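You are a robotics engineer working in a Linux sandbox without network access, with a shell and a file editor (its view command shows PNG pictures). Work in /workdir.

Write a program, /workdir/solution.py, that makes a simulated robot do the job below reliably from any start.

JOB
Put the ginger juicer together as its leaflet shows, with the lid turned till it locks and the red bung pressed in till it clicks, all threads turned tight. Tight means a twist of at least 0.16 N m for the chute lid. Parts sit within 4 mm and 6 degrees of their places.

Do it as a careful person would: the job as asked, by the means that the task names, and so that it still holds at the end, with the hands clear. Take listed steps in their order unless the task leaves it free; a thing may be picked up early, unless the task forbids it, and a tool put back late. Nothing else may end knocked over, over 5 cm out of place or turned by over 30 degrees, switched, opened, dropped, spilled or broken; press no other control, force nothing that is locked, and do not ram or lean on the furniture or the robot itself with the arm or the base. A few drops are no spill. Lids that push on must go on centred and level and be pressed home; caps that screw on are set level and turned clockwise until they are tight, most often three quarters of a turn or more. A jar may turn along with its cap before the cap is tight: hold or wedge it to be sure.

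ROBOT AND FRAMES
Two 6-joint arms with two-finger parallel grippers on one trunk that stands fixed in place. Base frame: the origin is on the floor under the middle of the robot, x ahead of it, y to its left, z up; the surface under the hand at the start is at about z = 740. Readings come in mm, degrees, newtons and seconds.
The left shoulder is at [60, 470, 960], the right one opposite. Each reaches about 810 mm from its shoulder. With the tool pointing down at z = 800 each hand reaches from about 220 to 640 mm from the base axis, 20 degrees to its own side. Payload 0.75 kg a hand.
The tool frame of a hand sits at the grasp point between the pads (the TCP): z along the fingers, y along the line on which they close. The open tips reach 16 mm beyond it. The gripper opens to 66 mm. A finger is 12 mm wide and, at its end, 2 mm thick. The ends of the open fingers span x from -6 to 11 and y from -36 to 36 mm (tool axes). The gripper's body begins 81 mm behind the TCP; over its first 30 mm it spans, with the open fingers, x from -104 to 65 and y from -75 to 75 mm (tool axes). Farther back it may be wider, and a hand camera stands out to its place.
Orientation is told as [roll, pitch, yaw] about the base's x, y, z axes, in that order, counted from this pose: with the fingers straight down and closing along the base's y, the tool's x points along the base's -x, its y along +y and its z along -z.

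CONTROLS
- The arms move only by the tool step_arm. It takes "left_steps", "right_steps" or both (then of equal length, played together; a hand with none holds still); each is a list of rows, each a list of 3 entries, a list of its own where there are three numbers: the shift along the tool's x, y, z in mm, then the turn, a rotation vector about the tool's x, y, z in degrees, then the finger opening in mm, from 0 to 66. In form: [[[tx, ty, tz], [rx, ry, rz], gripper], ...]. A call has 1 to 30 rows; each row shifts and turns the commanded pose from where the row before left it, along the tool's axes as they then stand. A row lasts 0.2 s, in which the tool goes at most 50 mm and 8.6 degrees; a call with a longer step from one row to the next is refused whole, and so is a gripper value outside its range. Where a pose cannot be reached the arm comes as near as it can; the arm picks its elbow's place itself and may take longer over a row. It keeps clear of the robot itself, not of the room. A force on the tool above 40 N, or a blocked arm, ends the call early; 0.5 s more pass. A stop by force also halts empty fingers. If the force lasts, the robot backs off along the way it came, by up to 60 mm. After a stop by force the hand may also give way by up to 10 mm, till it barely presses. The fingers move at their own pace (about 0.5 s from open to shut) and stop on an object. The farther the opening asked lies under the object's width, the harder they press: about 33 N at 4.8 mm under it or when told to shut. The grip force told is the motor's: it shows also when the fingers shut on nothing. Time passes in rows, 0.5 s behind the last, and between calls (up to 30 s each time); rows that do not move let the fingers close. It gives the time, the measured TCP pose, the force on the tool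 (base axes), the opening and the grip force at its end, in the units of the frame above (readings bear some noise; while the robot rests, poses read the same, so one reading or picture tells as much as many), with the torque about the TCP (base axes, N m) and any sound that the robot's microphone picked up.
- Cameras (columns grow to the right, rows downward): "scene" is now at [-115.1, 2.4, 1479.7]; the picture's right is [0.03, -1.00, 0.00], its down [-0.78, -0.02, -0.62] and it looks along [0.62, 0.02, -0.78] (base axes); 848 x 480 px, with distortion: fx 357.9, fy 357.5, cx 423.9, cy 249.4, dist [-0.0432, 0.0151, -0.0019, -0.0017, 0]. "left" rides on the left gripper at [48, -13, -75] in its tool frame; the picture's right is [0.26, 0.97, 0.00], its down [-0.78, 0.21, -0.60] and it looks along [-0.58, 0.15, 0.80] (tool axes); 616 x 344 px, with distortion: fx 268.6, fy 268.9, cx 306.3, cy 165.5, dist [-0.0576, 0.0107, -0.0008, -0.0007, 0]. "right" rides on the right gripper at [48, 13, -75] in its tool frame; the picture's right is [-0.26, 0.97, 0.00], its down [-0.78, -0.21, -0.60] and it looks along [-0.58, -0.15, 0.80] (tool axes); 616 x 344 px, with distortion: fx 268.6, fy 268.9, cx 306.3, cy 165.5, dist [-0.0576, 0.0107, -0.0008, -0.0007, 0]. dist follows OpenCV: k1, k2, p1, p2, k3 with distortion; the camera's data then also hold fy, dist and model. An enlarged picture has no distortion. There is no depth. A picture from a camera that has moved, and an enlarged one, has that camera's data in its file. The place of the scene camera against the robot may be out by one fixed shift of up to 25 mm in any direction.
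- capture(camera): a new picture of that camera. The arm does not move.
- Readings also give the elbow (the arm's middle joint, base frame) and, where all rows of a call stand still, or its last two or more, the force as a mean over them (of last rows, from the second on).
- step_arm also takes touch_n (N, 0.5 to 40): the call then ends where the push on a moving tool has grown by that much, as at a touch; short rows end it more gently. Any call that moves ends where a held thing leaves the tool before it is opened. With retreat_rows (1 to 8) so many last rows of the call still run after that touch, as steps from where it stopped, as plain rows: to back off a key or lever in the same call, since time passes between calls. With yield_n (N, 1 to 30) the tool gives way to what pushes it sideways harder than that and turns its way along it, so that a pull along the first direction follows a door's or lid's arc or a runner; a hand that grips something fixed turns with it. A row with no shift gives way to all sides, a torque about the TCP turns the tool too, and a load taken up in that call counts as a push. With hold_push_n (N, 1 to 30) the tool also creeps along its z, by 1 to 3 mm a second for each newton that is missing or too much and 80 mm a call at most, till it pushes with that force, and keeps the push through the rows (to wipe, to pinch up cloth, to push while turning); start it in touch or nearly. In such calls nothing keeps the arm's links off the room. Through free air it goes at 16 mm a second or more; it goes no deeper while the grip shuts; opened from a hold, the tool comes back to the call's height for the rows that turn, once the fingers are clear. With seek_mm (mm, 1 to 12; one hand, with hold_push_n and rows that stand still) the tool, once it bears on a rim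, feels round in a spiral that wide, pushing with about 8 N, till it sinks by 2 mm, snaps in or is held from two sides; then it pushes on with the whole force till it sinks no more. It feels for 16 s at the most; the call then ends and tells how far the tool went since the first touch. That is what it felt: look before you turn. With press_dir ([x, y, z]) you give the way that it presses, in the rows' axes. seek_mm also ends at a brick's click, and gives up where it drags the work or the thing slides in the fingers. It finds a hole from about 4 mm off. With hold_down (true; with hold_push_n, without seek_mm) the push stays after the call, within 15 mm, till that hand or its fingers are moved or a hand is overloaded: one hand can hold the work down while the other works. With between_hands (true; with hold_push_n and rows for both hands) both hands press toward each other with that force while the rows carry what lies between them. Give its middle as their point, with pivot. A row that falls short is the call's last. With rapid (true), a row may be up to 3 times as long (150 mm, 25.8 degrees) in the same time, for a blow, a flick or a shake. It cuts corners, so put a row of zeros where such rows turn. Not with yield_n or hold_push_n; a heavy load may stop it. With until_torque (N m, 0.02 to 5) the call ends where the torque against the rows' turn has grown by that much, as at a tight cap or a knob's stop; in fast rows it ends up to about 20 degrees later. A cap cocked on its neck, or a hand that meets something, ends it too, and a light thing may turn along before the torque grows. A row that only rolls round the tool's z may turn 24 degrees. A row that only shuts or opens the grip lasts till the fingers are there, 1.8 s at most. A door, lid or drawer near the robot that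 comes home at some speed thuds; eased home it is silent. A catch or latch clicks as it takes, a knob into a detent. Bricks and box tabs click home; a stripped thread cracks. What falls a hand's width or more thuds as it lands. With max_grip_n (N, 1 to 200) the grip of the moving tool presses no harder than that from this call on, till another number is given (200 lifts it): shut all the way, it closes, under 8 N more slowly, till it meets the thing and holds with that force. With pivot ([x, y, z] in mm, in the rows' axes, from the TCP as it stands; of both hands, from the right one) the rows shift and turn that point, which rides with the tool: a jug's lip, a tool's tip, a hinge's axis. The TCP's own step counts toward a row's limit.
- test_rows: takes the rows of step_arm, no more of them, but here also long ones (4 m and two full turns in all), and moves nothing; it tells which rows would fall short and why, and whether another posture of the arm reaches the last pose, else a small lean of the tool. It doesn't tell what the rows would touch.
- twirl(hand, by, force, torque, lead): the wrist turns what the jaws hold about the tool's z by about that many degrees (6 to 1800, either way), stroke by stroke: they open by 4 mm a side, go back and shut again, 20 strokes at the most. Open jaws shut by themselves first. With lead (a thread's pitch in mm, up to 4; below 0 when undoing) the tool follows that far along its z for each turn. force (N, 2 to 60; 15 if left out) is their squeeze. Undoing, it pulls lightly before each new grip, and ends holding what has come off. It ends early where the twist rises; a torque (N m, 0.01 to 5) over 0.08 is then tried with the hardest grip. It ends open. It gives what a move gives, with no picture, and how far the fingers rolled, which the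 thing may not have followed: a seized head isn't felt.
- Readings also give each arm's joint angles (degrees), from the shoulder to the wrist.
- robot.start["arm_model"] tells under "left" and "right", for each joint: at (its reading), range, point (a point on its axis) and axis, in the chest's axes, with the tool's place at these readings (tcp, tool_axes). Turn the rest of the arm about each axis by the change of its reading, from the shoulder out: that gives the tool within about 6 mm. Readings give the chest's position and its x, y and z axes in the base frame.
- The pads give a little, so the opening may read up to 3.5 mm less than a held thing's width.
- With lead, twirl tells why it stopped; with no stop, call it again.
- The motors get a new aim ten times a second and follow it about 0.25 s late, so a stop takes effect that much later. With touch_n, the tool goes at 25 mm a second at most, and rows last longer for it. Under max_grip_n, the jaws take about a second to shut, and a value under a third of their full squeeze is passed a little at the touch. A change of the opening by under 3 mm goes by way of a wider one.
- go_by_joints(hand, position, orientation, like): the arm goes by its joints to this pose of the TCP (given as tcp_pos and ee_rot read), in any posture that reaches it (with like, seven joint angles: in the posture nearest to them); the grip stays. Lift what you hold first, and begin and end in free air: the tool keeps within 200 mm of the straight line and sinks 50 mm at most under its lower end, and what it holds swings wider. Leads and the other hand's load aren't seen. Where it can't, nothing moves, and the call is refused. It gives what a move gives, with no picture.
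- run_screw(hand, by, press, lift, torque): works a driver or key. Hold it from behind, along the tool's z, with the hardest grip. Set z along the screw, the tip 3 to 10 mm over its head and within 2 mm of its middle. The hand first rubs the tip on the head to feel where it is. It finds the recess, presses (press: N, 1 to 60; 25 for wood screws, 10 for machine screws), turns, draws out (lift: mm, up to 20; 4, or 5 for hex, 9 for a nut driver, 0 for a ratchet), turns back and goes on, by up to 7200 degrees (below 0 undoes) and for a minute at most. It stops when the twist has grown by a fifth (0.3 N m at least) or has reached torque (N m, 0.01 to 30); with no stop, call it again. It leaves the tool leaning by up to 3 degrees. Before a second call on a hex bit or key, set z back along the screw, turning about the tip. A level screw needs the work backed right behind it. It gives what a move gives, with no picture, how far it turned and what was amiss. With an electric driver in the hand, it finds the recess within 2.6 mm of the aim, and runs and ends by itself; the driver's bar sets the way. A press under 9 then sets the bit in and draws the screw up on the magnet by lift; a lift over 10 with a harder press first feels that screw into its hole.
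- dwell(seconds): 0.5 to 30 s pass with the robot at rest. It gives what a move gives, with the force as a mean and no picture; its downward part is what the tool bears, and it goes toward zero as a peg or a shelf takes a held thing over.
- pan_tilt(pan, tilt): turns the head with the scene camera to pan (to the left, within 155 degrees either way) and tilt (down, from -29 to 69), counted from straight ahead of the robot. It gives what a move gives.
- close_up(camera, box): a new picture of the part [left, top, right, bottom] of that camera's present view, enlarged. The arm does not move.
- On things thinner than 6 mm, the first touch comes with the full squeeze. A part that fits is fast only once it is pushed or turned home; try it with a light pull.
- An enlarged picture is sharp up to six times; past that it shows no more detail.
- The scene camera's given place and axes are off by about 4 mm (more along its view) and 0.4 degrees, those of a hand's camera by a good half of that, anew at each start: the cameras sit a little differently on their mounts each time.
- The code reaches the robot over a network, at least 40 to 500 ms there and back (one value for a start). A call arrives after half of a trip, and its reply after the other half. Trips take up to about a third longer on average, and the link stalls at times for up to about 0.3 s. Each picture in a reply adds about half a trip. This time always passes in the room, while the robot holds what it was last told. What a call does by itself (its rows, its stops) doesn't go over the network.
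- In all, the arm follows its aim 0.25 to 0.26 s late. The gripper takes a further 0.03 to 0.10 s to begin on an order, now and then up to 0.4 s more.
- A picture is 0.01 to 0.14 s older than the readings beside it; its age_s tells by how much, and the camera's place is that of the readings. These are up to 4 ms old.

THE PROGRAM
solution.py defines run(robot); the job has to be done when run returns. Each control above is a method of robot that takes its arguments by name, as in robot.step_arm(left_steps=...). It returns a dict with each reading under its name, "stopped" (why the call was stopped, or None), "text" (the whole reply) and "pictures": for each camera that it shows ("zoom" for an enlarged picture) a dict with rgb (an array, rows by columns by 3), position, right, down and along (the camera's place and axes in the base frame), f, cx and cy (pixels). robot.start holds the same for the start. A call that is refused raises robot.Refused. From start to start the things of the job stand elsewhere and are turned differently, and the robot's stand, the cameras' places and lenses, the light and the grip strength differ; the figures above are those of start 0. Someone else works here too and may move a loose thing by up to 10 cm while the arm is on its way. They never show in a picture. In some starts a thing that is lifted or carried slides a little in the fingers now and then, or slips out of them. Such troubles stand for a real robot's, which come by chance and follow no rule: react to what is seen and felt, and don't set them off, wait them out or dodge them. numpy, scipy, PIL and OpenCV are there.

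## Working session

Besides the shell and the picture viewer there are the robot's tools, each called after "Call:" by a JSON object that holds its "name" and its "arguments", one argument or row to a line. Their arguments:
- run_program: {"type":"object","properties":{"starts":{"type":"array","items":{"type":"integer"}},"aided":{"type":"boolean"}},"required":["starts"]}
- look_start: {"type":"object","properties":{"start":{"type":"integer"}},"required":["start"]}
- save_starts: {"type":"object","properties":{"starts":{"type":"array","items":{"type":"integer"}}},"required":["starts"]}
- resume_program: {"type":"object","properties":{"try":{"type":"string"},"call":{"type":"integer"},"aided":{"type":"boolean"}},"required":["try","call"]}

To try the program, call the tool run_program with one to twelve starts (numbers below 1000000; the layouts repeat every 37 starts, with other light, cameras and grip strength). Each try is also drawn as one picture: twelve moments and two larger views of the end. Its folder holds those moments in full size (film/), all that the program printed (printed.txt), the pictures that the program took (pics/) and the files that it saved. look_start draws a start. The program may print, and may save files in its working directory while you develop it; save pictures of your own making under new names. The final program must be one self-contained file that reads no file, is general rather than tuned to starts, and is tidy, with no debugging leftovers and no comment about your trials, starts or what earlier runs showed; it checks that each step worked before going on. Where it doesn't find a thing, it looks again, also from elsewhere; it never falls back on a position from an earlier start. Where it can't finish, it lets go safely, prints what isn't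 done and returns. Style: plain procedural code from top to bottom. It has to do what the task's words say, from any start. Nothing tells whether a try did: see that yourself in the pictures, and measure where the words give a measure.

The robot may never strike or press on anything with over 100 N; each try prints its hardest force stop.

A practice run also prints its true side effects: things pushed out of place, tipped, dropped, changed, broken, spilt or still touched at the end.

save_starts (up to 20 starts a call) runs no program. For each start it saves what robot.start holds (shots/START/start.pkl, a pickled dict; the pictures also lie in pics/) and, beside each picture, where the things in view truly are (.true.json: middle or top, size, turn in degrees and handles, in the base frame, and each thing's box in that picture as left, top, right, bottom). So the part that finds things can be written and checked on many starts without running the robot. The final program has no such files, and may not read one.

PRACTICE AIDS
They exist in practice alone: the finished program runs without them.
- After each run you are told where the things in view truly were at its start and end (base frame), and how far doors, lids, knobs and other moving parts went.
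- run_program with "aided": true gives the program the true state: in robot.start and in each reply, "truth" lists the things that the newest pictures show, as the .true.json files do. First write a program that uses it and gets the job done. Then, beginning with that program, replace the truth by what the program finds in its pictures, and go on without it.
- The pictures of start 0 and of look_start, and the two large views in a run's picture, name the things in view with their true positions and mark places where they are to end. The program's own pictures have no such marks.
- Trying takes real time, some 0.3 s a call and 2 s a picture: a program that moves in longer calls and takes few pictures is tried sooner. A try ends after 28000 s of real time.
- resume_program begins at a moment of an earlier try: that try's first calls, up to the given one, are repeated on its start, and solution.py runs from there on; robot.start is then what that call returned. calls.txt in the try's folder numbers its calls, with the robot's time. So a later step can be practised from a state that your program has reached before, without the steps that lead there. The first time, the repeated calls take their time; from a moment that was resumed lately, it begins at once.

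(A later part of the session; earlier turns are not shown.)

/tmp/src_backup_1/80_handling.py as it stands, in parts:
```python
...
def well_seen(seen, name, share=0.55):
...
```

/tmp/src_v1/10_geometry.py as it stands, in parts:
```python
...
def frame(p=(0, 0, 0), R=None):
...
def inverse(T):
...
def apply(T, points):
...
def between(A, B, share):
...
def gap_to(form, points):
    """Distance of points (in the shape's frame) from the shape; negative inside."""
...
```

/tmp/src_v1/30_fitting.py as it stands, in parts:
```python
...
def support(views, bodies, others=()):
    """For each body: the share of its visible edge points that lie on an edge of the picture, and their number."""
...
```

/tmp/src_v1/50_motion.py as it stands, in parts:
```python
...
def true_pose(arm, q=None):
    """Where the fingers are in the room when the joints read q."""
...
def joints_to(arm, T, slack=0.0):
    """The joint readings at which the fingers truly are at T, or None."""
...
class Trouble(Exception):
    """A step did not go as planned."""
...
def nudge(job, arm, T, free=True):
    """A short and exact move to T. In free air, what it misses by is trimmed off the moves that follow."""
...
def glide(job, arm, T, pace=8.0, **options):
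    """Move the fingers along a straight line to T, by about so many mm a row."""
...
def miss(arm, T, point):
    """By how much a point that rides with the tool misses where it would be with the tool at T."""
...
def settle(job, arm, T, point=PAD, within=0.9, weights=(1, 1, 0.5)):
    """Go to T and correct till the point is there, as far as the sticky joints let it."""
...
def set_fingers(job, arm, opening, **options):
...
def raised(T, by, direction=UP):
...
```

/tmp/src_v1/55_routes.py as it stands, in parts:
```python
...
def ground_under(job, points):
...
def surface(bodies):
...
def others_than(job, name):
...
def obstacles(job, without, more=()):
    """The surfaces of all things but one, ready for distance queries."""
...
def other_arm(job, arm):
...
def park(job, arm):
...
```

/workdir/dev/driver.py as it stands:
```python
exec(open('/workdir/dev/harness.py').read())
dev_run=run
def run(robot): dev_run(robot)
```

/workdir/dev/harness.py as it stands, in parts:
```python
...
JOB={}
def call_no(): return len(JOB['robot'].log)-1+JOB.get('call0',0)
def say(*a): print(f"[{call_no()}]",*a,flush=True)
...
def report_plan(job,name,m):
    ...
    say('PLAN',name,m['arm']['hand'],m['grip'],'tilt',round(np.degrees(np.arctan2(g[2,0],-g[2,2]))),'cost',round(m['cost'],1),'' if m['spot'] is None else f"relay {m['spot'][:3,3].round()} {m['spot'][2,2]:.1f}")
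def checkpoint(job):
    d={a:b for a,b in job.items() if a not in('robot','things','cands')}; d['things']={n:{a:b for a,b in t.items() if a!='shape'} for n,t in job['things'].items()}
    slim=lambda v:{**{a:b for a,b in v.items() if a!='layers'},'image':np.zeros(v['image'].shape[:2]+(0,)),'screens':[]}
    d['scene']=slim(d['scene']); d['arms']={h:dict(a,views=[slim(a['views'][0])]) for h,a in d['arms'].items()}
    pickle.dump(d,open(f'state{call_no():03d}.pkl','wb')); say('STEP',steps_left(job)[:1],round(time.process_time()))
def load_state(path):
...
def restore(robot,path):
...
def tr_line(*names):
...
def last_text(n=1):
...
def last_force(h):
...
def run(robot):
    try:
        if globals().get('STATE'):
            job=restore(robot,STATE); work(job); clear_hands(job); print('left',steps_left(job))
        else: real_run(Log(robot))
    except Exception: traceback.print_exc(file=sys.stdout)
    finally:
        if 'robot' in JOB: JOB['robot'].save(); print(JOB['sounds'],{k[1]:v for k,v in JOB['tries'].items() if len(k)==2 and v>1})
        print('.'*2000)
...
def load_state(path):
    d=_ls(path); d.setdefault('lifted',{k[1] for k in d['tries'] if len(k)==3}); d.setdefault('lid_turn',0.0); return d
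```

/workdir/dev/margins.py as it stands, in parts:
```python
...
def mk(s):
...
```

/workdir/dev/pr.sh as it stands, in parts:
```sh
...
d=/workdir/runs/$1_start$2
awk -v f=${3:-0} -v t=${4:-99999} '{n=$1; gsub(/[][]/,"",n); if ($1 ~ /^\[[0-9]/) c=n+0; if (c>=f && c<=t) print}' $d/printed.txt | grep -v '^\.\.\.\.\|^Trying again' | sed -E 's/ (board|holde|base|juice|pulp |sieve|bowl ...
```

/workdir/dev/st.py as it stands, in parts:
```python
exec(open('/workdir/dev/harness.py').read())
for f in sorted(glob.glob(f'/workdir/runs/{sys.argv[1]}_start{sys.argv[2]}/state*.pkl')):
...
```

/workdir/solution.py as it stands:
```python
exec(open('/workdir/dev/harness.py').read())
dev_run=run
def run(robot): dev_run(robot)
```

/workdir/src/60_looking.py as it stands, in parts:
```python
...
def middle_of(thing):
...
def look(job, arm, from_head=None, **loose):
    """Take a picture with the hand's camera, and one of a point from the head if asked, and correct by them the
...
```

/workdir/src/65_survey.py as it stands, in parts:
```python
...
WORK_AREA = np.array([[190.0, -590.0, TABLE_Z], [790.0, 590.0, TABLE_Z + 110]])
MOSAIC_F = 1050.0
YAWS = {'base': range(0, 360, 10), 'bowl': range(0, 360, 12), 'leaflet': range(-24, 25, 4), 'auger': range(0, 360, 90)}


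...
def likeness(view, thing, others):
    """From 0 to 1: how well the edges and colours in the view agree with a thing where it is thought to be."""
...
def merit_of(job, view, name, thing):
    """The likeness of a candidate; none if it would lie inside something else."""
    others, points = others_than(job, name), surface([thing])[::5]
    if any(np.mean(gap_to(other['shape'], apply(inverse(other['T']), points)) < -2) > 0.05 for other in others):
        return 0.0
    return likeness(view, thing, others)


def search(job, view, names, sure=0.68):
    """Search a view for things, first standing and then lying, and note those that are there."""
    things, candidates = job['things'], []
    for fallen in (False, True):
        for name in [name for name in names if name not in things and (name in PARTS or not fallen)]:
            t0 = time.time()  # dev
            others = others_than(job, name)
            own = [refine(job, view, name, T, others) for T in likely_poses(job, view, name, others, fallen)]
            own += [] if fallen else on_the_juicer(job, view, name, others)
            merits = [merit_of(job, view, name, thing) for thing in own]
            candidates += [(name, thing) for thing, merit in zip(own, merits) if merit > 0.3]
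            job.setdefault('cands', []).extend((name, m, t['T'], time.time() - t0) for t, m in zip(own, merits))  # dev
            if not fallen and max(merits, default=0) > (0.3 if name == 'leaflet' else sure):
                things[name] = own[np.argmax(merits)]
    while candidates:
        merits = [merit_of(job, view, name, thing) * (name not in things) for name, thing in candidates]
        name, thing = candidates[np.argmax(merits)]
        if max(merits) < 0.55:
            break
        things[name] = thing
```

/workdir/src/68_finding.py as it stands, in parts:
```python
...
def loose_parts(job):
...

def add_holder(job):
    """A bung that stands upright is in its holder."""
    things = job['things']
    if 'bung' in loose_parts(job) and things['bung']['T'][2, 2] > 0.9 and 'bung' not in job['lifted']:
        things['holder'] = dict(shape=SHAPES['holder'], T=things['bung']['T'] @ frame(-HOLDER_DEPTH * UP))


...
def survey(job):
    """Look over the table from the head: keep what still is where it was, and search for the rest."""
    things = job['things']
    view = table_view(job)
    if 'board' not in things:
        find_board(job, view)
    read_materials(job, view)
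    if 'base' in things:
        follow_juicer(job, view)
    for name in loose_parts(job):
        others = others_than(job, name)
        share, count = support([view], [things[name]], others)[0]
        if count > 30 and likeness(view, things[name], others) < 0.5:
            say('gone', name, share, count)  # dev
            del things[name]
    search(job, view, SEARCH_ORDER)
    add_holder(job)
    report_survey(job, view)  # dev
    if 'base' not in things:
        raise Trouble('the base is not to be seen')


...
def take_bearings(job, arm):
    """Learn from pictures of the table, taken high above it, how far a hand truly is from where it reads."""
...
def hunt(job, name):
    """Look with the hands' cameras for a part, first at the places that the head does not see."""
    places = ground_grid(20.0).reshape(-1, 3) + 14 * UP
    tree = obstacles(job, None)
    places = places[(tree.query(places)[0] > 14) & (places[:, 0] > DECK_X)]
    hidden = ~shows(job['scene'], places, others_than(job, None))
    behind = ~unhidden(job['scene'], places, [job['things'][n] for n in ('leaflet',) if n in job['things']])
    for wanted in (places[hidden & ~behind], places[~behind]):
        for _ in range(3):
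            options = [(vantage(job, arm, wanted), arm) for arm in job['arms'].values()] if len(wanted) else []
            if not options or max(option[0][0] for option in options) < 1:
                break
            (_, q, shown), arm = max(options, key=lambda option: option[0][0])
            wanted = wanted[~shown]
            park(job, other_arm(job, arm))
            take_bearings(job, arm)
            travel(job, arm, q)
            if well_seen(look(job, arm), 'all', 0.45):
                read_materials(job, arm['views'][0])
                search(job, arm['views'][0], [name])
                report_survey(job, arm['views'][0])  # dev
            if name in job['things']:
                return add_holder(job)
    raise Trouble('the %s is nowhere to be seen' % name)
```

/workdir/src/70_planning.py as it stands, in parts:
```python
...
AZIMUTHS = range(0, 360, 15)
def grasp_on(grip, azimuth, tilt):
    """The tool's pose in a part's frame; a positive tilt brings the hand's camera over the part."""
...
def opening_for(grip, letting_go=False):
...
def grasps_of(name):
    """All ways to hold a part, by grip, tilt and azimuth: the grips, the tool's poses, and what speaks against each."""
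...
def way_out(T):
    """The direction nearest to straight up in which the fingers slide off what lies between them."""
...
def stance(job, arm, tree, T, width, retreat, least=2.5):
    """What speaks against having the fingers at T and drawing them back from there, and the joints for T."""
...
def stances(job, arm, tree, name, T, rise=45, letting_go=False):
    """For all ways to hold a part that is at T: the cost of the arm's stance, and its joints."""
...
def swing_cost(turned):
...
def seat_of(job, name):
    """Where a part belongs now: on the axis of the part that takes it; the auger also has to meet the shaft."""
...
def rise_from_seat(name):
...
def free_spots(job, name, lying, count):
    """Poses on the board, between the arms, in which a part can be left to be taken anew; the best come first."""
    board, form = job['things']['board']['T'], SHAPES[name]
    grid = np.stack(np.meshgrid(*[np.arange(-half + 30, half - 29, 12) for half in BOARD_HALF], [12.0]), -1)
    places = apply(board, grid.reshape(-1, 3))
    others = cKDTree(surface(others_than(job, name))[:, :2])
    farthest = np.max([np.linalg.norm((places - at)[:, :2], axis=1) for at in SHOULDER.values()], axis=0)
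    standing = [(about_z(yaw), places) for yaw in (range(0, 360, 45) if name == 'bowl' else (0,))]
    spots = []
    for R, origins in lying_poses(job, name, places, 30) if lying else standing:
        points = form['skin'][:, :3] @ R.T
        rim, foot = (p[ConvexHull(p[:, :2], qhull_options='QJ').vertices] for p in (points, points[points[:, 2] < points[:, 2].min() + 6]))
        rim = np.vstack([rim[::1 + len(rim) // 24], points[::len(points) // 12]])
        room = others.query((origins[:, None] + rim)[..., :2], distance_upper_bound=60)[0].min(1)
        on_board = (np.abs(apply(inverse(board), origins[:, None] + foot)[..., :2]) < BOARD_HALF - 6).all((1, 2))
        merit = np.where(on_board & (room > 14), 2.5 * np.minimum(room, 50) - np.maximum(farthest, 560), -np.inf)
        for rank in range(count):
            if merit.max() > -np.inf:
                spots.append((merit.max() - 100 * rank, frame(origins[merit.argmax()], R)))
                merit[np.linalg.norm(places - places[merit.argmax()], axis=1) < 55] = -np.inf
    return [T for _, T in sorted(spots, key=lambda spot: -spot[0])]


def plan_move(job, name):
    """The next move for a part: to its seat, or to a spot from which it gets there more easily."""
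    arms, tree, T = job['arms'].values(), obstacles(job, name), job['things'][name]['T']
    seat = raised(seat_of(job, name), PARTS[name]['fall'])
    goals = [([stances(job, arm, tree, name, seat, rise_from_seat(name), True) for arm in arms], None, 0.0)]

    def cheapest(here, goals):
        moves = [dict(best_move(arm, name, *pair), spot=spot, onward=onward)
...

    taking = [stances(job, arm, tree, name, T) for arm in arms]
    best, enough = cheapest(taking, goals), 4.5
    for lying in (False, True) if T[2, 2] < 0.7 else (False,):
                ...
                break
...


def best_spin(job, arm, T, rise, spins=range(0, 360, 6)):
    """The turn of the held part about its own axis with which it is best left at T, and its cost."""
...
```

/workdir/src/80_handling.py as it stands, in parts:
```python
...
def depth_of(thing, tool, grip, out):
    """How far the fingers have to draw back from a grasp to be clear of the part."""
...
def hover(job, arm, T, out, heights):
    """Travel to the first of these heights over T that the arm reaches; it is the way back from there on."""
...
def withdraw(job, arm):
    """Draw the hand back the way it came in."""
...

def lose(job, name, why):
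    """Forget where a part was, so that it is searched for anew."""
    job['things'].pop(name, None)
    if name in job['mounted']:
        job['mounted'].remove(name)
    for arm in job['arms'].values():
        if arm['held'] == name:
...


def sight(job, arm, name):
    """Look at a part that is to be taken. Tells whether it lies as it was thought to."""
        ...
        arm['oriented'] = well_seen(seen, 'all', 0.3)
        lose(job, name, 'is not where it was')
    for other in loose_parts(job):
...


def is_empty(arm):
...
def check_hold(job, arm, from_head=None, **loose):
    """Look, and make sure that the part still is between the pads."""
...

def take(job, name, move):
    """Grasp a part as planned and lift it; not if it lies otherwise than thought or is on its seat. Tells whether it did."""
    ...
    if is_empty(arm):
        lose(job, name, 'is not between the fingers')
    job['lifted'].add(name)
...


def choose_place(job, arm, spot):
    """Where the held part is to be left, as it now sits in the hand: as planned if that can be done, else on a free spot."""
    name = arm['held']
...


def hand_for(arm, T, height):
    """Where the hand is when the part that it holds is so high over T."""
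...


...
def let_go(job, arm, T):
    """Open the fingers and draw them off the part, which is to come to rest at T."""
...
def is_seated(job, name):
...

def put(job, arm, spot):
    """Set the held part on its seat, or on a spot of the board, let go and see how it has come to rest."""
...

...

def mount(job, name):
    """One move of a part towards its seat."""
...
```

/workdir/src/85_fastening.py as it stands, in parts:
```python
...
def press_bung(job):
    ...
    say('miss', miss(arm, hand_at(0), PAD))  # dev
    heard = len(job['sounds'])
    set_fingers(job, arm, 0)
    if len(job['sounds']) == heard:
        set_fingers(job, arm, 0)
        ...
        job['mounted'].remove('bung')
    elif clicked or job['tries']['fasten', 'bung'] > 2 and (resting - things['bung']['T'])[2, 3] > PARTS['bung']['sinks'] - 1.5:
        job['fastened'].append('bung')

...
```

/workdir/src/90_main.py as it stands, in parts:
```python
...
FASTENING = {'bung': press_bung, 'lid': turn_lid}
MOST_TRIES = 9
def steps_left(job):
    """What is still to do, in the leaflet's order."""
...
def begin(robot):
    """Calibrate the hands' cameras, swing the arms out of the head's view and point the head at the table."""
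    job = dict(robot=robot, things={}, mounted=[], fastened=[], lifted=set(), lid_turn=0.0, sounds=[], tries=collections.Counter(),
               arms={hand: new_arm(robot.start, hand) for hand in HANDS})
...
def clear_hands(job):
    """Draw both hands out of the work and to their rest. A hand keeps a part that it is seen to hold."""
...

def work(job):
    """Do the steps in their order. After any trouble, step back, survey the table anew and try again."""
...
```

```bash
cd /workdir; python - <<'E'
def sub(f,a,b):
    s=open(f).read(); assert s.count(a)==1,(f,a,s.count(a)); open(f,'w').write(s.replace(a,b))
S='src/65_survey.py'
sub(S,'''    """The likeness of a candidate; none if it would lie inside something else."""
    others, points = others_than(job, name), surface([thing])[::5]
    if any(np.mean(gap_to(other['shape'], apply(inverse(other['T']), points)) < -2) > 0.05 for other in others):
        return 0.0
    return likeness(view, thing, others)
''','''    """The likeness of a candidate; none if it would lie inside something else or reach through the leaflet."""
    others, points = others_than(job, name), surface([thing])[::5]
    for other in others:
        gaps = gap_to(other['shape'], apply(inverse(other['T']), points))
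        if np.mean(gaps < (2 if other['shape'] is SHAPES['leaflet'] else -2)) > 0.05:
            return 0.0
    return likeness(view, thing, others)
''')
sub(S,"def search(job, view, names, sure=0.68):","def search(job, view, names):")
sub(S,"(0.3 if name == 'leaflet' else sure):\n                things[name] = own[np.argmax(merits)]","(0.3 if name == 'leaflet' else SURE):\n                things[name] = own[np.argmax(merits)]")
sub(S,"        things[name] = thing\n","        things[name] = dict(thing, doubtful=max(merits) < SURE)\n")
sub(S,"MOSAIC_F = 1050.0\n","MOSAIC_F = 1050.0\nSURE = 0.68\n")
G='src/68_finding.py'
sub(G,'''    """Look with the hands' cameras for a part, first at the places that the head does not see."""
    places''','''    """Look with the hands' cameras for a part: where it seemed to be, where the head does not see, and then everywhere."""
    seemed = [surface([job['things'].pop(name)])[::30] + 8 * UP] if name in job['things'] else []
    places''')
sub(G,"for wanted in (places[hidden & ~behind], places[~behind]):\n        for _ in range(3):","for wanted, looks in zip([places[~behind], places[hidden & ~behind], *seemed][::-1], [3, 3, 1][len(seemed) + 1::-1]):\n        for _ in range(looks):")
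sub(G,'''    for wanted, looks in zip([places[~behind], places[hidden & ~behind], *seemed][::-1], [3, 3, 1][len(seemed) + 1::-1]):''','''    for wanted, looks in seemed + [(places[hidden & ~behind], 3), (places[~behind], 3)]:''')
sub(G,"seemed = [surface([job['things'].pop(name)])[::30] + 8 * UP] if","seemed = [(surface([job['things'].pop(name)])[::30] + 8 * UP, 1)] if")
sub(G,'''    for name in loose_parts(job):
        others = others_than(job, name)
        share, count = support([view], [things[name]], others)[0]
        if count > 30 and likeness(view, things[name], others) < 0.5:
            say('gone', name, share, count)  # dev
            del things[name]
''','''    for name in loose_parts(job) + job['mounted']:
        others = others_than(job, name)
        share, count = support([view], [things[name]], others)[0]
        if name in job['mounted']: say('mounted', name, round(share, 2), count, round(likeness(view, things[name], others), 2))  # dev
        if count > 60 and share < 0.3 if name in job['mounted'] else count > 30 and likeness(view, things[name], others) < 0.5:
            say('gone', name, share, count)  # dev
            forget(job, name)
''')
sub(G,'''def add_holder(job):''','''def forget(job, name):
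    """Forget where a part was, so that it is searched for anew."""
    job['things'].pop(name, None)
    for record in (job['mounted'], job['fastened']):
        if name in record:
            record.remove(name)
    for arm in job['arms'].values():
        if arm['held'] == name:
            arm['held'] = None


def add_holder(job):''')
H='src/80_handling.py'
s=open(H).read()
i=s.index('def lose('); j=s.index('def sight(')
s=s[:i]+'''def lose(job, name, why):
    forget(job, name)
    raise Trouble('the %s %s' % (name, why))


'''+s[j:]
i=s.index('def take(job'); j=s.index('def hand_for(')
s=s[:i]+'''def approach(job, name, move):
    """Bring the open hand over a thing, as for the planned grasp."""
    arm, thing, grip = move['arm'], job['things'][name], move['grip']
    park(job, other_arm(job, arm))
    take_bearings(job, arm)
    tool = thing['T'] @ move['grasp']
    depth = depth_of(thing, tool, grip, way_out(tool))
    arm['opening'] = opening_for(grip)
    hover(job, arm, tool, way_out(tool), [depth + 28, depth + 18, depth + 9])


def seize(job, name, move):
    """Lower the fingers round a thing and shut them."""
    arm, thing, grip, grasp = move['arm'], job['things'][name], move['grip'], move['grasp']
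    out = way_out(thing['T'] @ grasp)
    depth = depth_of(thing, thing['T'] @ grasp, grip, out)
    settle(job, arm, raised(thing['T'] @ grasp, depth + 5, out), within=2.0)
    if not well_seen(look(job, arm, **{name: 0.7}), name):
        raise Trouble('the %s is not where it was' % name)
    tool = thing['T'] @ grasp
    arm['exit'] = raised(tool, depth + 9, out)
    settle(job, arm, raised(tool, depth + 3, out), within=1.0 if arm['opening'] == WIDEST else 1.6)
    glide(job, arm, tool, 5)
    for _ in range(3):
        if 1.8 < np.linalg.norm(miss(arm, tool, PAD)) < 9:
            nudge(job, arm, tool)
    say('take miss', miss(arm, tool, PAD))  # dev
    if miss(arm, tool, PAD) @ out > 5:
        raise Trouble('the fingers do not get round the %s' % name)
    held = inverse(thing['T']) @ true_pose(arm)
    arm['grip'], arm['grasp'] = grip, held @ frame([0, apply(inverse(held), grasp[:3, 3])[1], 0])
    set_fingers(job, arm, 0)
    say('width', arm['width'])  # dev
    if is_empty(arm):
        raise Trouble('the %s is not between the fingers' % name)


def lift(job, arm, name):
    """Lift a part that the fingers are shut on, clear of what it stands on or in."""
    on_juicer = np.linalg.norm((job['things'][name]['T'] - seat_of(job, name))[:2, 3]) < 15
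    rises = [PARTS[name]['entry'] + more for more in (18, 8)] if on_juicer else [30, 20, 12]
    rise = next((rise for rise in rises if joints_to(arm, raised(true_pose(arm), rise), 4) is not None), rises[-1])
    arm['held'], arm['exit'] = name, None
    job['lifted'].add(name)
    glide(job, arm, raised(true_pose(arm), rise), 6)
    check_hold(job, arm)


def choose_place(job, arm, to_seat, spot):
    """Where the held part is to be left, as it now sits in the hand: as planned if that can be done, else on a free spot.

    None stands for its seat.
    """
    name = arm['held']
    if spot is not None and best_spin(job, arm, spot, 30)[0] < np.inf:
        return spot
    if to_seat and best_spin(job, arm, raised(seat_of(job, name), PARTS[name]['fall']), rise_from_seat(name))[0] < np.inf:
        return None
    for lying in (False, True):
        options = [(best_spin(job, arm, T, 30, range(0, 360, 15))[0], T) for T in free_spots(job, name, lying, 6)]
        if options and min(cost for cost, _ in options) < np.inf:
            return min(options, key=lambda option: option[0])[1]
    raise Trouble('there is no place to leave the %s' % name)


'''+s[j:]
i=s.index('def mount(job')
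s=s[:i]+'''def move_part(job, name, to_seat=True):
    """One move of a part towards its seat; onto it only if that is asked for."""
    for arm in job['arms'].values():
        if arm['held']:
            return put(job, arm, to_seat and arm['held'] == name)
    if name not in job['things']:
        hunt(job, name)
    move = plan_move(job, name, to_seat)
    report_plan(job, name, move)  # dev
    arm = move['arm']
    approach(job, name, move)
    if not sight(job, arm, name):
        withdraw(job, arm)
    elif is_seated(job, name):
        job['mounted'].append(name)
        withdraw(job, arm)
    else:
        seize(job, name, move)
        lift(job, arm, name)
        put(job, arm, to_seat, move['spot'])
'''
open(H,'w').write(s)
sub(H,"def put(job, arm, spot):","def put(job, arm, to_seat, spot=None):")
sub(H,"choose_place(job, arm, spot)\n    entry","choose_place(job, arm, to_seat, spot)\n    entry")
P='src/70_planning.py'
sub(P,"def plan_move(job, name):","def plan_move(job, name, to_seat):")
sub(P,"best, enough = cheapest(taking, goals), 4.5","best, enough = cheapest(taking, goals) if to_seat else dict(cost=np.inf), 4.5")
sub(P,"others = cKDTree(surface(others_than(job, name))[:, :2])","base_at_home = dict(shape=SHAPES['base'], T=job['things']['base']['T'] @ frame([-job['slid'], 0, 0]))\n    others = cKDTree(surface(others_than(job, name) + [base_at_home])[:, :2])")
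open('src/82_fetching.py','w').write('''

# ---------------------------------------------------------------- fetching parts from behind the base

SHAFT_GRIP = (0, 115, 10.8, 1)
HARD = 8.0


def cost_of_taking(job, name):
    tree, T = obstacles(job, name), job['things'][name]['T']
    return min((grasps_of(name)[2] + stances(job, arm, tree, name, T)[0]).min() for arm in job['arms'].values())


def with_base_slid(job, by):
    """The job as it would stand with the base slid lengthwise by so many mm."""
    base = job['things']['base']
    return dict(job, things=dict(job['things'], base=dict(base, T=base['T'] @ frame([by, 0, 0]))))


def when_due(job, name):
    """The job as it will stand when a part's turn comes."""
    later = with_base_slid(job, -job['slid'])
    for other in itertools.takewhile(lambda other: other != name, PARTS):
        later['things'][other] = dict(shape=SHAPES[other], T=later['things']['base']['T'] @ frame(PARTS[other]['seat']))
    return later


def plan_slide(job, by):
    """The arm and the grasp on the shaft with which the base is best slid lengthwise; at no finite cost if it has no room."""
    ends = [(end['things']['base']['T'], obstacles(end, None)) for end in (job, with_base_slid(job, by))]
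    swept = np.vstack([apply(between(ends[0][0], ends[1][0], share), SHAPES['base']['skin'][::2, :3]) for share in (0.3, 0.65, 1)])
    if obstacles(job, 'base').query(swept)[0].min() < 10 or ground_under(job, apply(ends[1][0], [np.sign(by) * 140, 0, 0])) != BOARD_Z:
        return dict(cost=np.inf)
    moves = []
    for arm, azimuth, tilt in itertools.product(job['arms'].values(), AZIMUTHS, (-44, -30, 0, 15, 30, 44)):
        grasp = grasp_on(SHAFT_GRIP, azimuth, tilt)
        (first, q0), (last, q1) = (stance(job, arm, tree, T @ grasp, opening_for(SHAFT_GRIP), 35 * UP) for T, tree in ends)
        moves.append(dict(cost=first + last + swing_cost(3 * (q1 - q0)) + (tilt / 60) ** 2, arm=arm, grip=SHAFT_GRIP, grasp=grasp))
    return min(moves, key=lambda move: move['cost'])


def slide_base(job, by):
    """Draw the bare base lengthwise over the board by its shaft."""
    move, base = plan_slide(job, by), job['things']['base']
    if move['cost'] == np.inf:
        raise Trouble('the base cannot be slid')
    arm = move['arm']
    say('SLIDE', by, arm['hand'], move['cost'], tr_line('base'))  # dev
    approach(job, 'base', move)
    look(job, arm, base=1.5)
    seize(job, 'base', move)
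    start, gripped = base['T'], true_pose(arm)
    reply = glide(job, arm, raised(raised(gripped, 2), by, start[:3, 0]), 5)
    went = (true_pose(arm) - gripped)[:3, 3] @ start[:3, 0]
    say('slid', went, last_force(arm['hand']), last_text(), tr_line('base'))  # dev
    job['slid'], base['T'], arm['held'] = job['slid'] + went, start @ frame([went, 0, 0]), 'base'
    let_go(job, arm, base['T'])
    if not well_seen(look(job, arm, middle_of(base), base=4.0), 'base') or reply['stopped']:
        raise Trouble('the base has not followed the hand')


def fetch(job, name):
    """One step towards having a part where it can be taken when its turn comes. Tells whether it is there already."""
    if name not in job['things'] or job['things'][name].pop('doubtful', False):
        hunt(job, name)
    later = cost_of_taking(when_due(job, name), name) if name in loose_parts(job) else np.inf
    if later < HARD:
        return True
    now = cost_of_taking(job, name) if name in loose_parts(job) else 0.0
    slides = [by for by in (-140, -110, -80, -50, 50, 80, 110, 140) if now > HARD and not job['slid']]
    slides = [(cost_of_taking(with_base_slid(job, by), name) + abs(by) / 100, by) for by in slides]
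    by = next((by for cost, by in sorted(slides) if cost < now - 3 and plan_slide(job, by)['cost'] < np.inf), None)
    say('FETCH', name, now, later, slides)  # dev
    if by is not None:
        slide_base(job, by)
    elif now < later - 3:
        move_part(job, name, to_seat=False)
    return by is None and not now < later - 3
''')
M='src/90_main.py'
s=open(M).read()
i=s.index('def work(job')
s=s[:i]+'''def attempt(job, action, *arguments):
    """Do something. After any trouble, step back and survey the table anew."""
    checkpoint(job, action, arguments)  # dev
    try:
        return action(job, *arguments)
    except (Trouble, job['robot'].Refused) as trouble:
        say('TROUBLE', trouble, last_text())  # dev
        print('Stepping back:', trouble)
        clear_hands(job)
        with contextlib.suppress(Trouble):
            survey(job)


def prepare(job):
    """Find every part and bring forward those that the base or the growing juicer would hide from the hands."""
    for name in PARTS:
        for _ in range(6):
            if attempt(job, fetch, name):
                break
        for _ in range(3):
            if abs(job['slid']) > 25:
                attempt(job, slide_base, -job['slid'])
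        job['slid'] = 0.0


def assemble(job):
    """Do the steps in their order, each till it has worked, and look the juicer over at the end."""
    tries = collections.Counter()
    while steps_left(job):
        step = verb, name = steps_left(job)[0]
        tries[step] += 1
        if tries[step] > MOST_TRIES:
            return
        if verb == 'mount':
            attempt(job, move_part, name)
        else:
            attempt(job, FASTENING[name], tries[step])
        if not steps_left(job):
            clear_hands(job)
            attempt(job, survey)


def run(robot):
    job = begin(robot)
    if 'base' in job['things']:
        prepare(job)
        assemble(job)
        for arm in job['arms'].values():
            if arm['held']:
                attempt(job, put, arm, False)
        clear_hands(job)
    left = ['%s the %s' % step for step in steps_left(job)]
    print('Not done: ' + ', '.join(left) if left else 'The juicer is put together.')
'''
open(M,'w').write(s)
sub(M,"lifted=set(), lid_turn=0.0, sounds=[], tries=collections.Counter(),","lifted=set(), slid=0.0, lid_turn=0.0, sounds=[],")
sub(M,"attempt(job, FASTENING[name], tries[step])","attempt(job, FASTENING[name])")
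F='src/85_fastening.py'
sub(F,"elif clicked or job['tries']['fasten', 'bung'] > 2 and (resting","elif clicked or job['pinches'] > 2 and (resting")
sub(F,"    heard = len(job['sounds'])\n","    heard = len(job['sounds'])\n    job['pinches'] += 1\n")
sub(M,"slid=0.0, lid_turn","slid=0.0, pinches=0, lid_turn")
D='dev/harness.py'
sub(D,"def checkpoint(job):\n","def checkpoint(job,action,arguments):\n    if os.path.exists(f'state{call_no():03d}.pkl') and action is fetch: return\n")
sub(D,"say('STEP',steps_left(job)[:1],","say('STEP',action.__name__,[a for a in arguments if not isinstance(a,dict)],")
sub(D,"job=restore(robot,STATE); work(job);","job=restore(robot,STATE); job['lifted'] or prepare(job); assemble(job);")
sub(D,"print(JOB['sounds'],{k[1]:v for k,v in JOB['tries'].items() if len(k)==2 and v>1})","print(JOB['sounds'])")
sub(D,"d.setdefault('lifted',{k[1] for k in d['tries'] if len(k)==3}); d.setdefault('lid_turn',0.0)","d.setdefault('lifted',{k[1] for k in d.get('tries',[]) if len(k)==3}); d.setdefault('lid_turn',0.0); d.setdefault('slid',0.0); d.setdefault('pinches',0)")
sub('dev/pr.sh','^Trying again','^Stepping back')
E
grep -n "tries" src/*.py | head -20; grep -n 'class Log' -A22 dev/devlib.py
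export OMP_NUM_THREADS=1 OPENBLAS_NUM_THREADS=1; cat > /tmp/sh.py <<'E'
__name__='x'
exec(open('/workdir/dev/early.py').read())
for s,n in ((13,'juice cup'),(22,'hopper')):
    job=mk(s); job['slid']=0.0
    for by in (-140,-110,-80,-50,50,80,110,140):
        t=time.time(); m=plan_slide(job,by); print(s,by,round(cost_of_taking(with_base_slid(job,by),n),1),round(m['cost'],1),m.get('arm',{}).get('hand'),None if 'grasp' not in m else m['grasp'][:3,2].round(2),round(time.time()-t,1))
E
python /tmp/sh.py
```

```text
src/60_looking.py:72:    start, tries = thing['T'], []
src/60_looking.py:77:        tries.append((share - 0.04 * len(tries), thing['T'], slip))
src/60_looking.py:80:    _, thing['T'], slip = max(tries, key=lambda t: t[0])
src/60_looking.py:123:    thing, others, tries = job['things'][name], others_than(job, name), []
src/60_looking.py:128:        tries.append((count * (share - 0.5) * (0.8 if tries else 1), share, thing['T']))
src/60_looking.py:129:    say('refit', name, [(round(a), round(b, 2), T[:3, 3].round(1), round(angle_between(T[:3, 2], UP), 1)) for a, b, T in tries])  # dev
src/60_looking.py:130:    _, share, thing['T'] = max(tries, key=lambda entry: entry[0])
src/90_main.py:76:    tries = collections.Counter()
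src/90_main.py:79:        tries[step] += 1
src/90_main.py:80:        if tries[step] > MOST_TRIES:
17:class Log:
18-    def __init__(s,robot): s.r=robot; s.log=[('start',{},s.strip(robot.start))]; s.start=robot.start; s.Refused=robot.Refused
19-    def strip(s,r): return {k:({c:{a:b for a,b in p.items() if a!='rgb'} for c,p in v.items()} if k=='pictures' else v) for k,v in r.items() if k not in('scene','left','right','zoom')}
20-    def __getattr__(s,n):
21-        def f(**k):
22-            t=time.time(); r=getattr(s.r,n)(**k); d=s.strip(r); d['wall']=time.time()-t; s.log.append((n,k,d)); return r
23-        return f
24-    def save(s): pickle.dump(s.log,open('log.pkl','wb'))
13 -140 3.4 0.2 left [ 0.    0.26 -0.97] 1.8
13 -110 3.3 0.2 left [ 0.    0.26 -0.97] 1.3
13 -80 9.6 0.2 left [ 0.22  0.13 -0.97] 1.2
13 -50 inf 0.2 left [ 0.22  0.13 -0.97] 1.3
13 50 inf 0.2 left [ 0.07  0.25 -0.97] 0.8
13 80 inf 0.4 left [ 0.25  0.43 -0.87] 0.6
13 110 3.8 inf None None 0.2
13 140 3.7 inf None None 0.2
22 -140 inf inf None None 0.4
22 -110 inf inf None None 0.3
22 -80 inf inf None None 0.4
22 -50 inf 0.4 left [ 0.35  0.35 -0.87] 1.3
22 50 10.6 0.4 right [-0.35  0.35 -0.87] 0.7
22 80 9.7 0.4 right [-0.35  0.35 -0.87] 0.7
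22 110 8.7 0.4 right [-0.35  0.35 -0.87] 0.6
22 140 6.4 0.5 right [-0.35  0.35 -0.87] 0.6
```

```bash
cd /workdir; python - <<'E'
def sub(f,a,b):
    s=open(f).read(); assert s.count(a)==1,(f,a,s.count(a)); open(f,'w').write(s.replace(a,b))
H='src/80_handling.py'
sub(H,"    forget(job, name)\n    raise","    if name in PARTS:\n        forget(job, name)\n    raise")
sub(H,"raise Trouble('the %s is not where it was' % name)","lose(job, name, 'is not where it was')")
sub(H,"raise Trouble('the %s is not between the fingers' % name)","lose(job, name, 'is not between the fingers')")
E
cat > dev/build.sh <<'E'
#!/bin/bash
# build.sh [out] : join src/*.py into one file without the development lines
cd /workdir; cat src/*.py | grep -v '# dev$' | python -c "
import sys,re
s=sys.stdin.read()
s=re.sub(r'\n+(# -{20,}.*)\n+(?=def |class |@)',r'\n\n\n\1\n\n',s)
s=re.sub(r'\n+(# -{20,})',r'\n\n\n\1',s)
sys.stdout.write(s.rstrip()+'\n')" > ${1:-solution.py}
python -m pyflakes ${1:-solution.py} 2>/dev/null; python -c "import ast;ast.parse(open('${1:-solution.py}').read())"; wc -l ${1:-solution.py}
E
bash dev/build.sh /tmp/built.py; python -m pyflakes --version; cp dev/driver.py solution.py
```

```text
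2215 /tmp/built.py
python3.13: No module named pyflakes
```

Call:
{"name": "run_program", "arguments": {
  "starts": [13,22],
  "aided": true
}}

```text
start 13: the program ran to its end; ended at 880 s after 502 calls; force stops 0; side effects: none; picture: runs/034_start13/film.png
truly, at the start (base frame, mm): juicer base middle [543.0, 154.0, 816.0], turned -91.0 degrees; juice cup middle [667.0, 107.0, 783.0], turned 79.0 degrees; froth sieve middle [325.0, -81.0, 764.0], turned -170.0 degrees; pulp cup middle [455.0, -187.0, 788.0], turned -23.0 degrees; juicing bowl middle [519.0, 494.0, 783.0], turned 32.0 degrees; wiper cage middle [411.0, 336.0, 777.0], turned 176.0 degrees; strainer screen middle [408.0, 202.0, 779.0], turned 158.0 degrees; juicer auger middle [340.0, 525.0, 780.0], turned 64.0 degrees; feed hopper middle [377.0, 103.0, 768.0], turned -111.0 degrees; ginger pusher middle [431.0, 24.0, 791.0], turned -158.0 degrees; spout bung middle [360.0, -168.0, 769.0], turned -91.0 degrees; chute lid middle [581.0, -132.0, 778.0], turned -154.0 degrees; bung holder middle [361.0, -168.0, 759.0], turned -91.0 degrees; juicer prep board middle [480.0, 155.0, 746.0], turned -91.0 degrees
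truly, at the end (base frame, mm): juicer base middle [551.0, 191.0, 816.0], turned -91.0 degrees; juice cup middle [551.0, 290.0, 798.0], turned 110.0 degrees; froth sieve middle [551.0, 289.0, 832.0], turned -127.0 degrees; pulp cup middle [548.0, 92.0, 798.0], turned -90.0 degrees; juicing bowl middle [558.0, 193.0, 883.0], turned -92.0 degrees; wiper cage middle [550.0, 193.0, 882.0], turned 163.0 degrees; strainer screen middle [549.0, 192.0, 884.0], turned -172.0 degrees; feed hopper middle [549.0, 192.0, 957.0], turned -83.0 degrees; ginger pusher middle [549.0, 192.0, 956.0], turned -134.0 degrees; spout bung middle [551.0, 269.0, 889.0], turned 101.0 degrees; chute lid middle [549.0, 192.0, 931.0], turned 84.0 degrees
.40853496006667483
[494] STEP survey [] 206
[500] mounted juice cup 0.95 52 0.95
[500] mounted pulp cup 0.94 161 0.92
[500] mounted sieve 0.96 140 0.8
[500] mounted bowl 0.9 188 0.9
[500] mounted bung 0.83 90 0.83
[500] mounted cage 0.54 130 0.06
[500] mounted strainer 0.4 6 0.05
[500] mounted auger 0.0 0 0.0
[500] mounted lid 0.91 221 0.91
[500] mounted hopper 0.77 152 0.77
[500] mounted pusher 0.86 98 0.86
[500] SURVEY missing [] fix [-2.83 14.2 ] 
The juicer is put together.
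['heard: snap']
................................................................................................................................................................................................................................................................................................................................................................................................................................................................................................................................................................................................................................................................................................................................................................................................................................................................................................................................................................................................................................................................................................................................................................................................................................................................................................................................................................................................................................................................................................................................................................................................................................................................................................................................................................................................................................................................................................................................................................................................................................................................................

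start 22: the program ran to its end; ended at 1221 s after 487 calls; force stops 0; side effects: none; picture: runs/034_start22/film.png
truly, at the start (base frame, mm): juicer base middle [493.0, 30.0, 816.0], turned -90.0 degrees; juice cup middle [341.0, -98.0, 788.0], turned 22.0 degrees; froth sieve middle [332.0, -226.0, 764.0], turned 29.0 degrees; pulp cup middle [389.0, -334.0, 788.0], turned -47.0 degrees; juicing bowl middle [548.0, 276.0, 783.0], turned -23.0 degrees; wiper cage middle [349.0, 182.0, 777.0], turned 114.0 degrees; strainer screen middle [347.0, 59.0, 779.0], turned 38.0 degrees; juicer auger middle [373.0, 436.0, 773.0], turned -168.0 degrees; ginger pusher middle [622.0, -112.0, 779.0], turned 94.0 degrees; spout bung middle [315.0, -295.0, 769.0], turned -90.0 degrees; chute lid middle [498.0, -316.0, 778.0], turned 83.0 degrees; juicer prep board middle [430.0, 30.0, 746.0], turned -90.0 degrees; bung holder middle [315.0, -295.0, 759.0], turned -90.0 degrees
truly, at the end (base frame, mm): juicer base middle [448.0, 11.0, 816.0], turned -83.0 degrees; juice cup middle [434.0, 108.0, 798.0], turned 49.0 degrees; froth sieve middle [435.0, 108.0, 832.0], turned 156.0 degrees; pulp cup middle [458.0, -88.0, 798.0], turned -110.0 degrees; juicing bowl middle [454.0, 12.0, 883.0], turned -83.0 degrees; wiper cage middle [344.0, 184.0, 777.0], turned 114.0 degrees; strainer screen middle [342.0, 61.0, 779.0], turned 37.0 degrees; juicer auger middle [372.0, 438.0, 773.0], turned -172.0 degrees; feed hopper middle [614.0, 37.0, 761.0], turned -76.0 degrees; ginger pusher middle [622.0, -112.0, 779.0], turned 94.0 degrees; spout bung middle [309.0, -293.0, 769.0], turned -90.0 degrees; chute lid middle [493.0, -314.0, 778.0], turned 83.0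 degrees; bung holder middle [310.0, -293.0, 759.0], turned -90.0 degrees
x [-8.06 12.09] holder:e7
[476] TROUBLE the bung is nowhere to be seen ['taken']
Stepping back: the bung is nowhere to be seen
[485] mounted juice cup 1.0 77 1.0
[485] mounted pulp cup 0.95 147 0.92
[485] mounted sieve 0.99 149 0.84
[485] mounted bowl 0.76 604 0.76
[485] SURVEY missing ['bung', 'hopper'] fix [-8.06 12.09] holder:e7
Not done: mount the bung, fasten the bung, mount the cage, mount the strainer, mount the auger, mount the lid, fasten the lid, mount the hopper, mount the pusher
[]
...................................................................................................................................................................................................................................................................................................................................................................................................................................................................................................................................................................................................................................................................................................................................................................................................................................................................................................................................................................................................................................................................................................................................................................................................................................................................................................................................................................................................................................................................................................................................................................................................................................................................................................................................................................................................................................................................................................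.............................................................................................................................................................................
```

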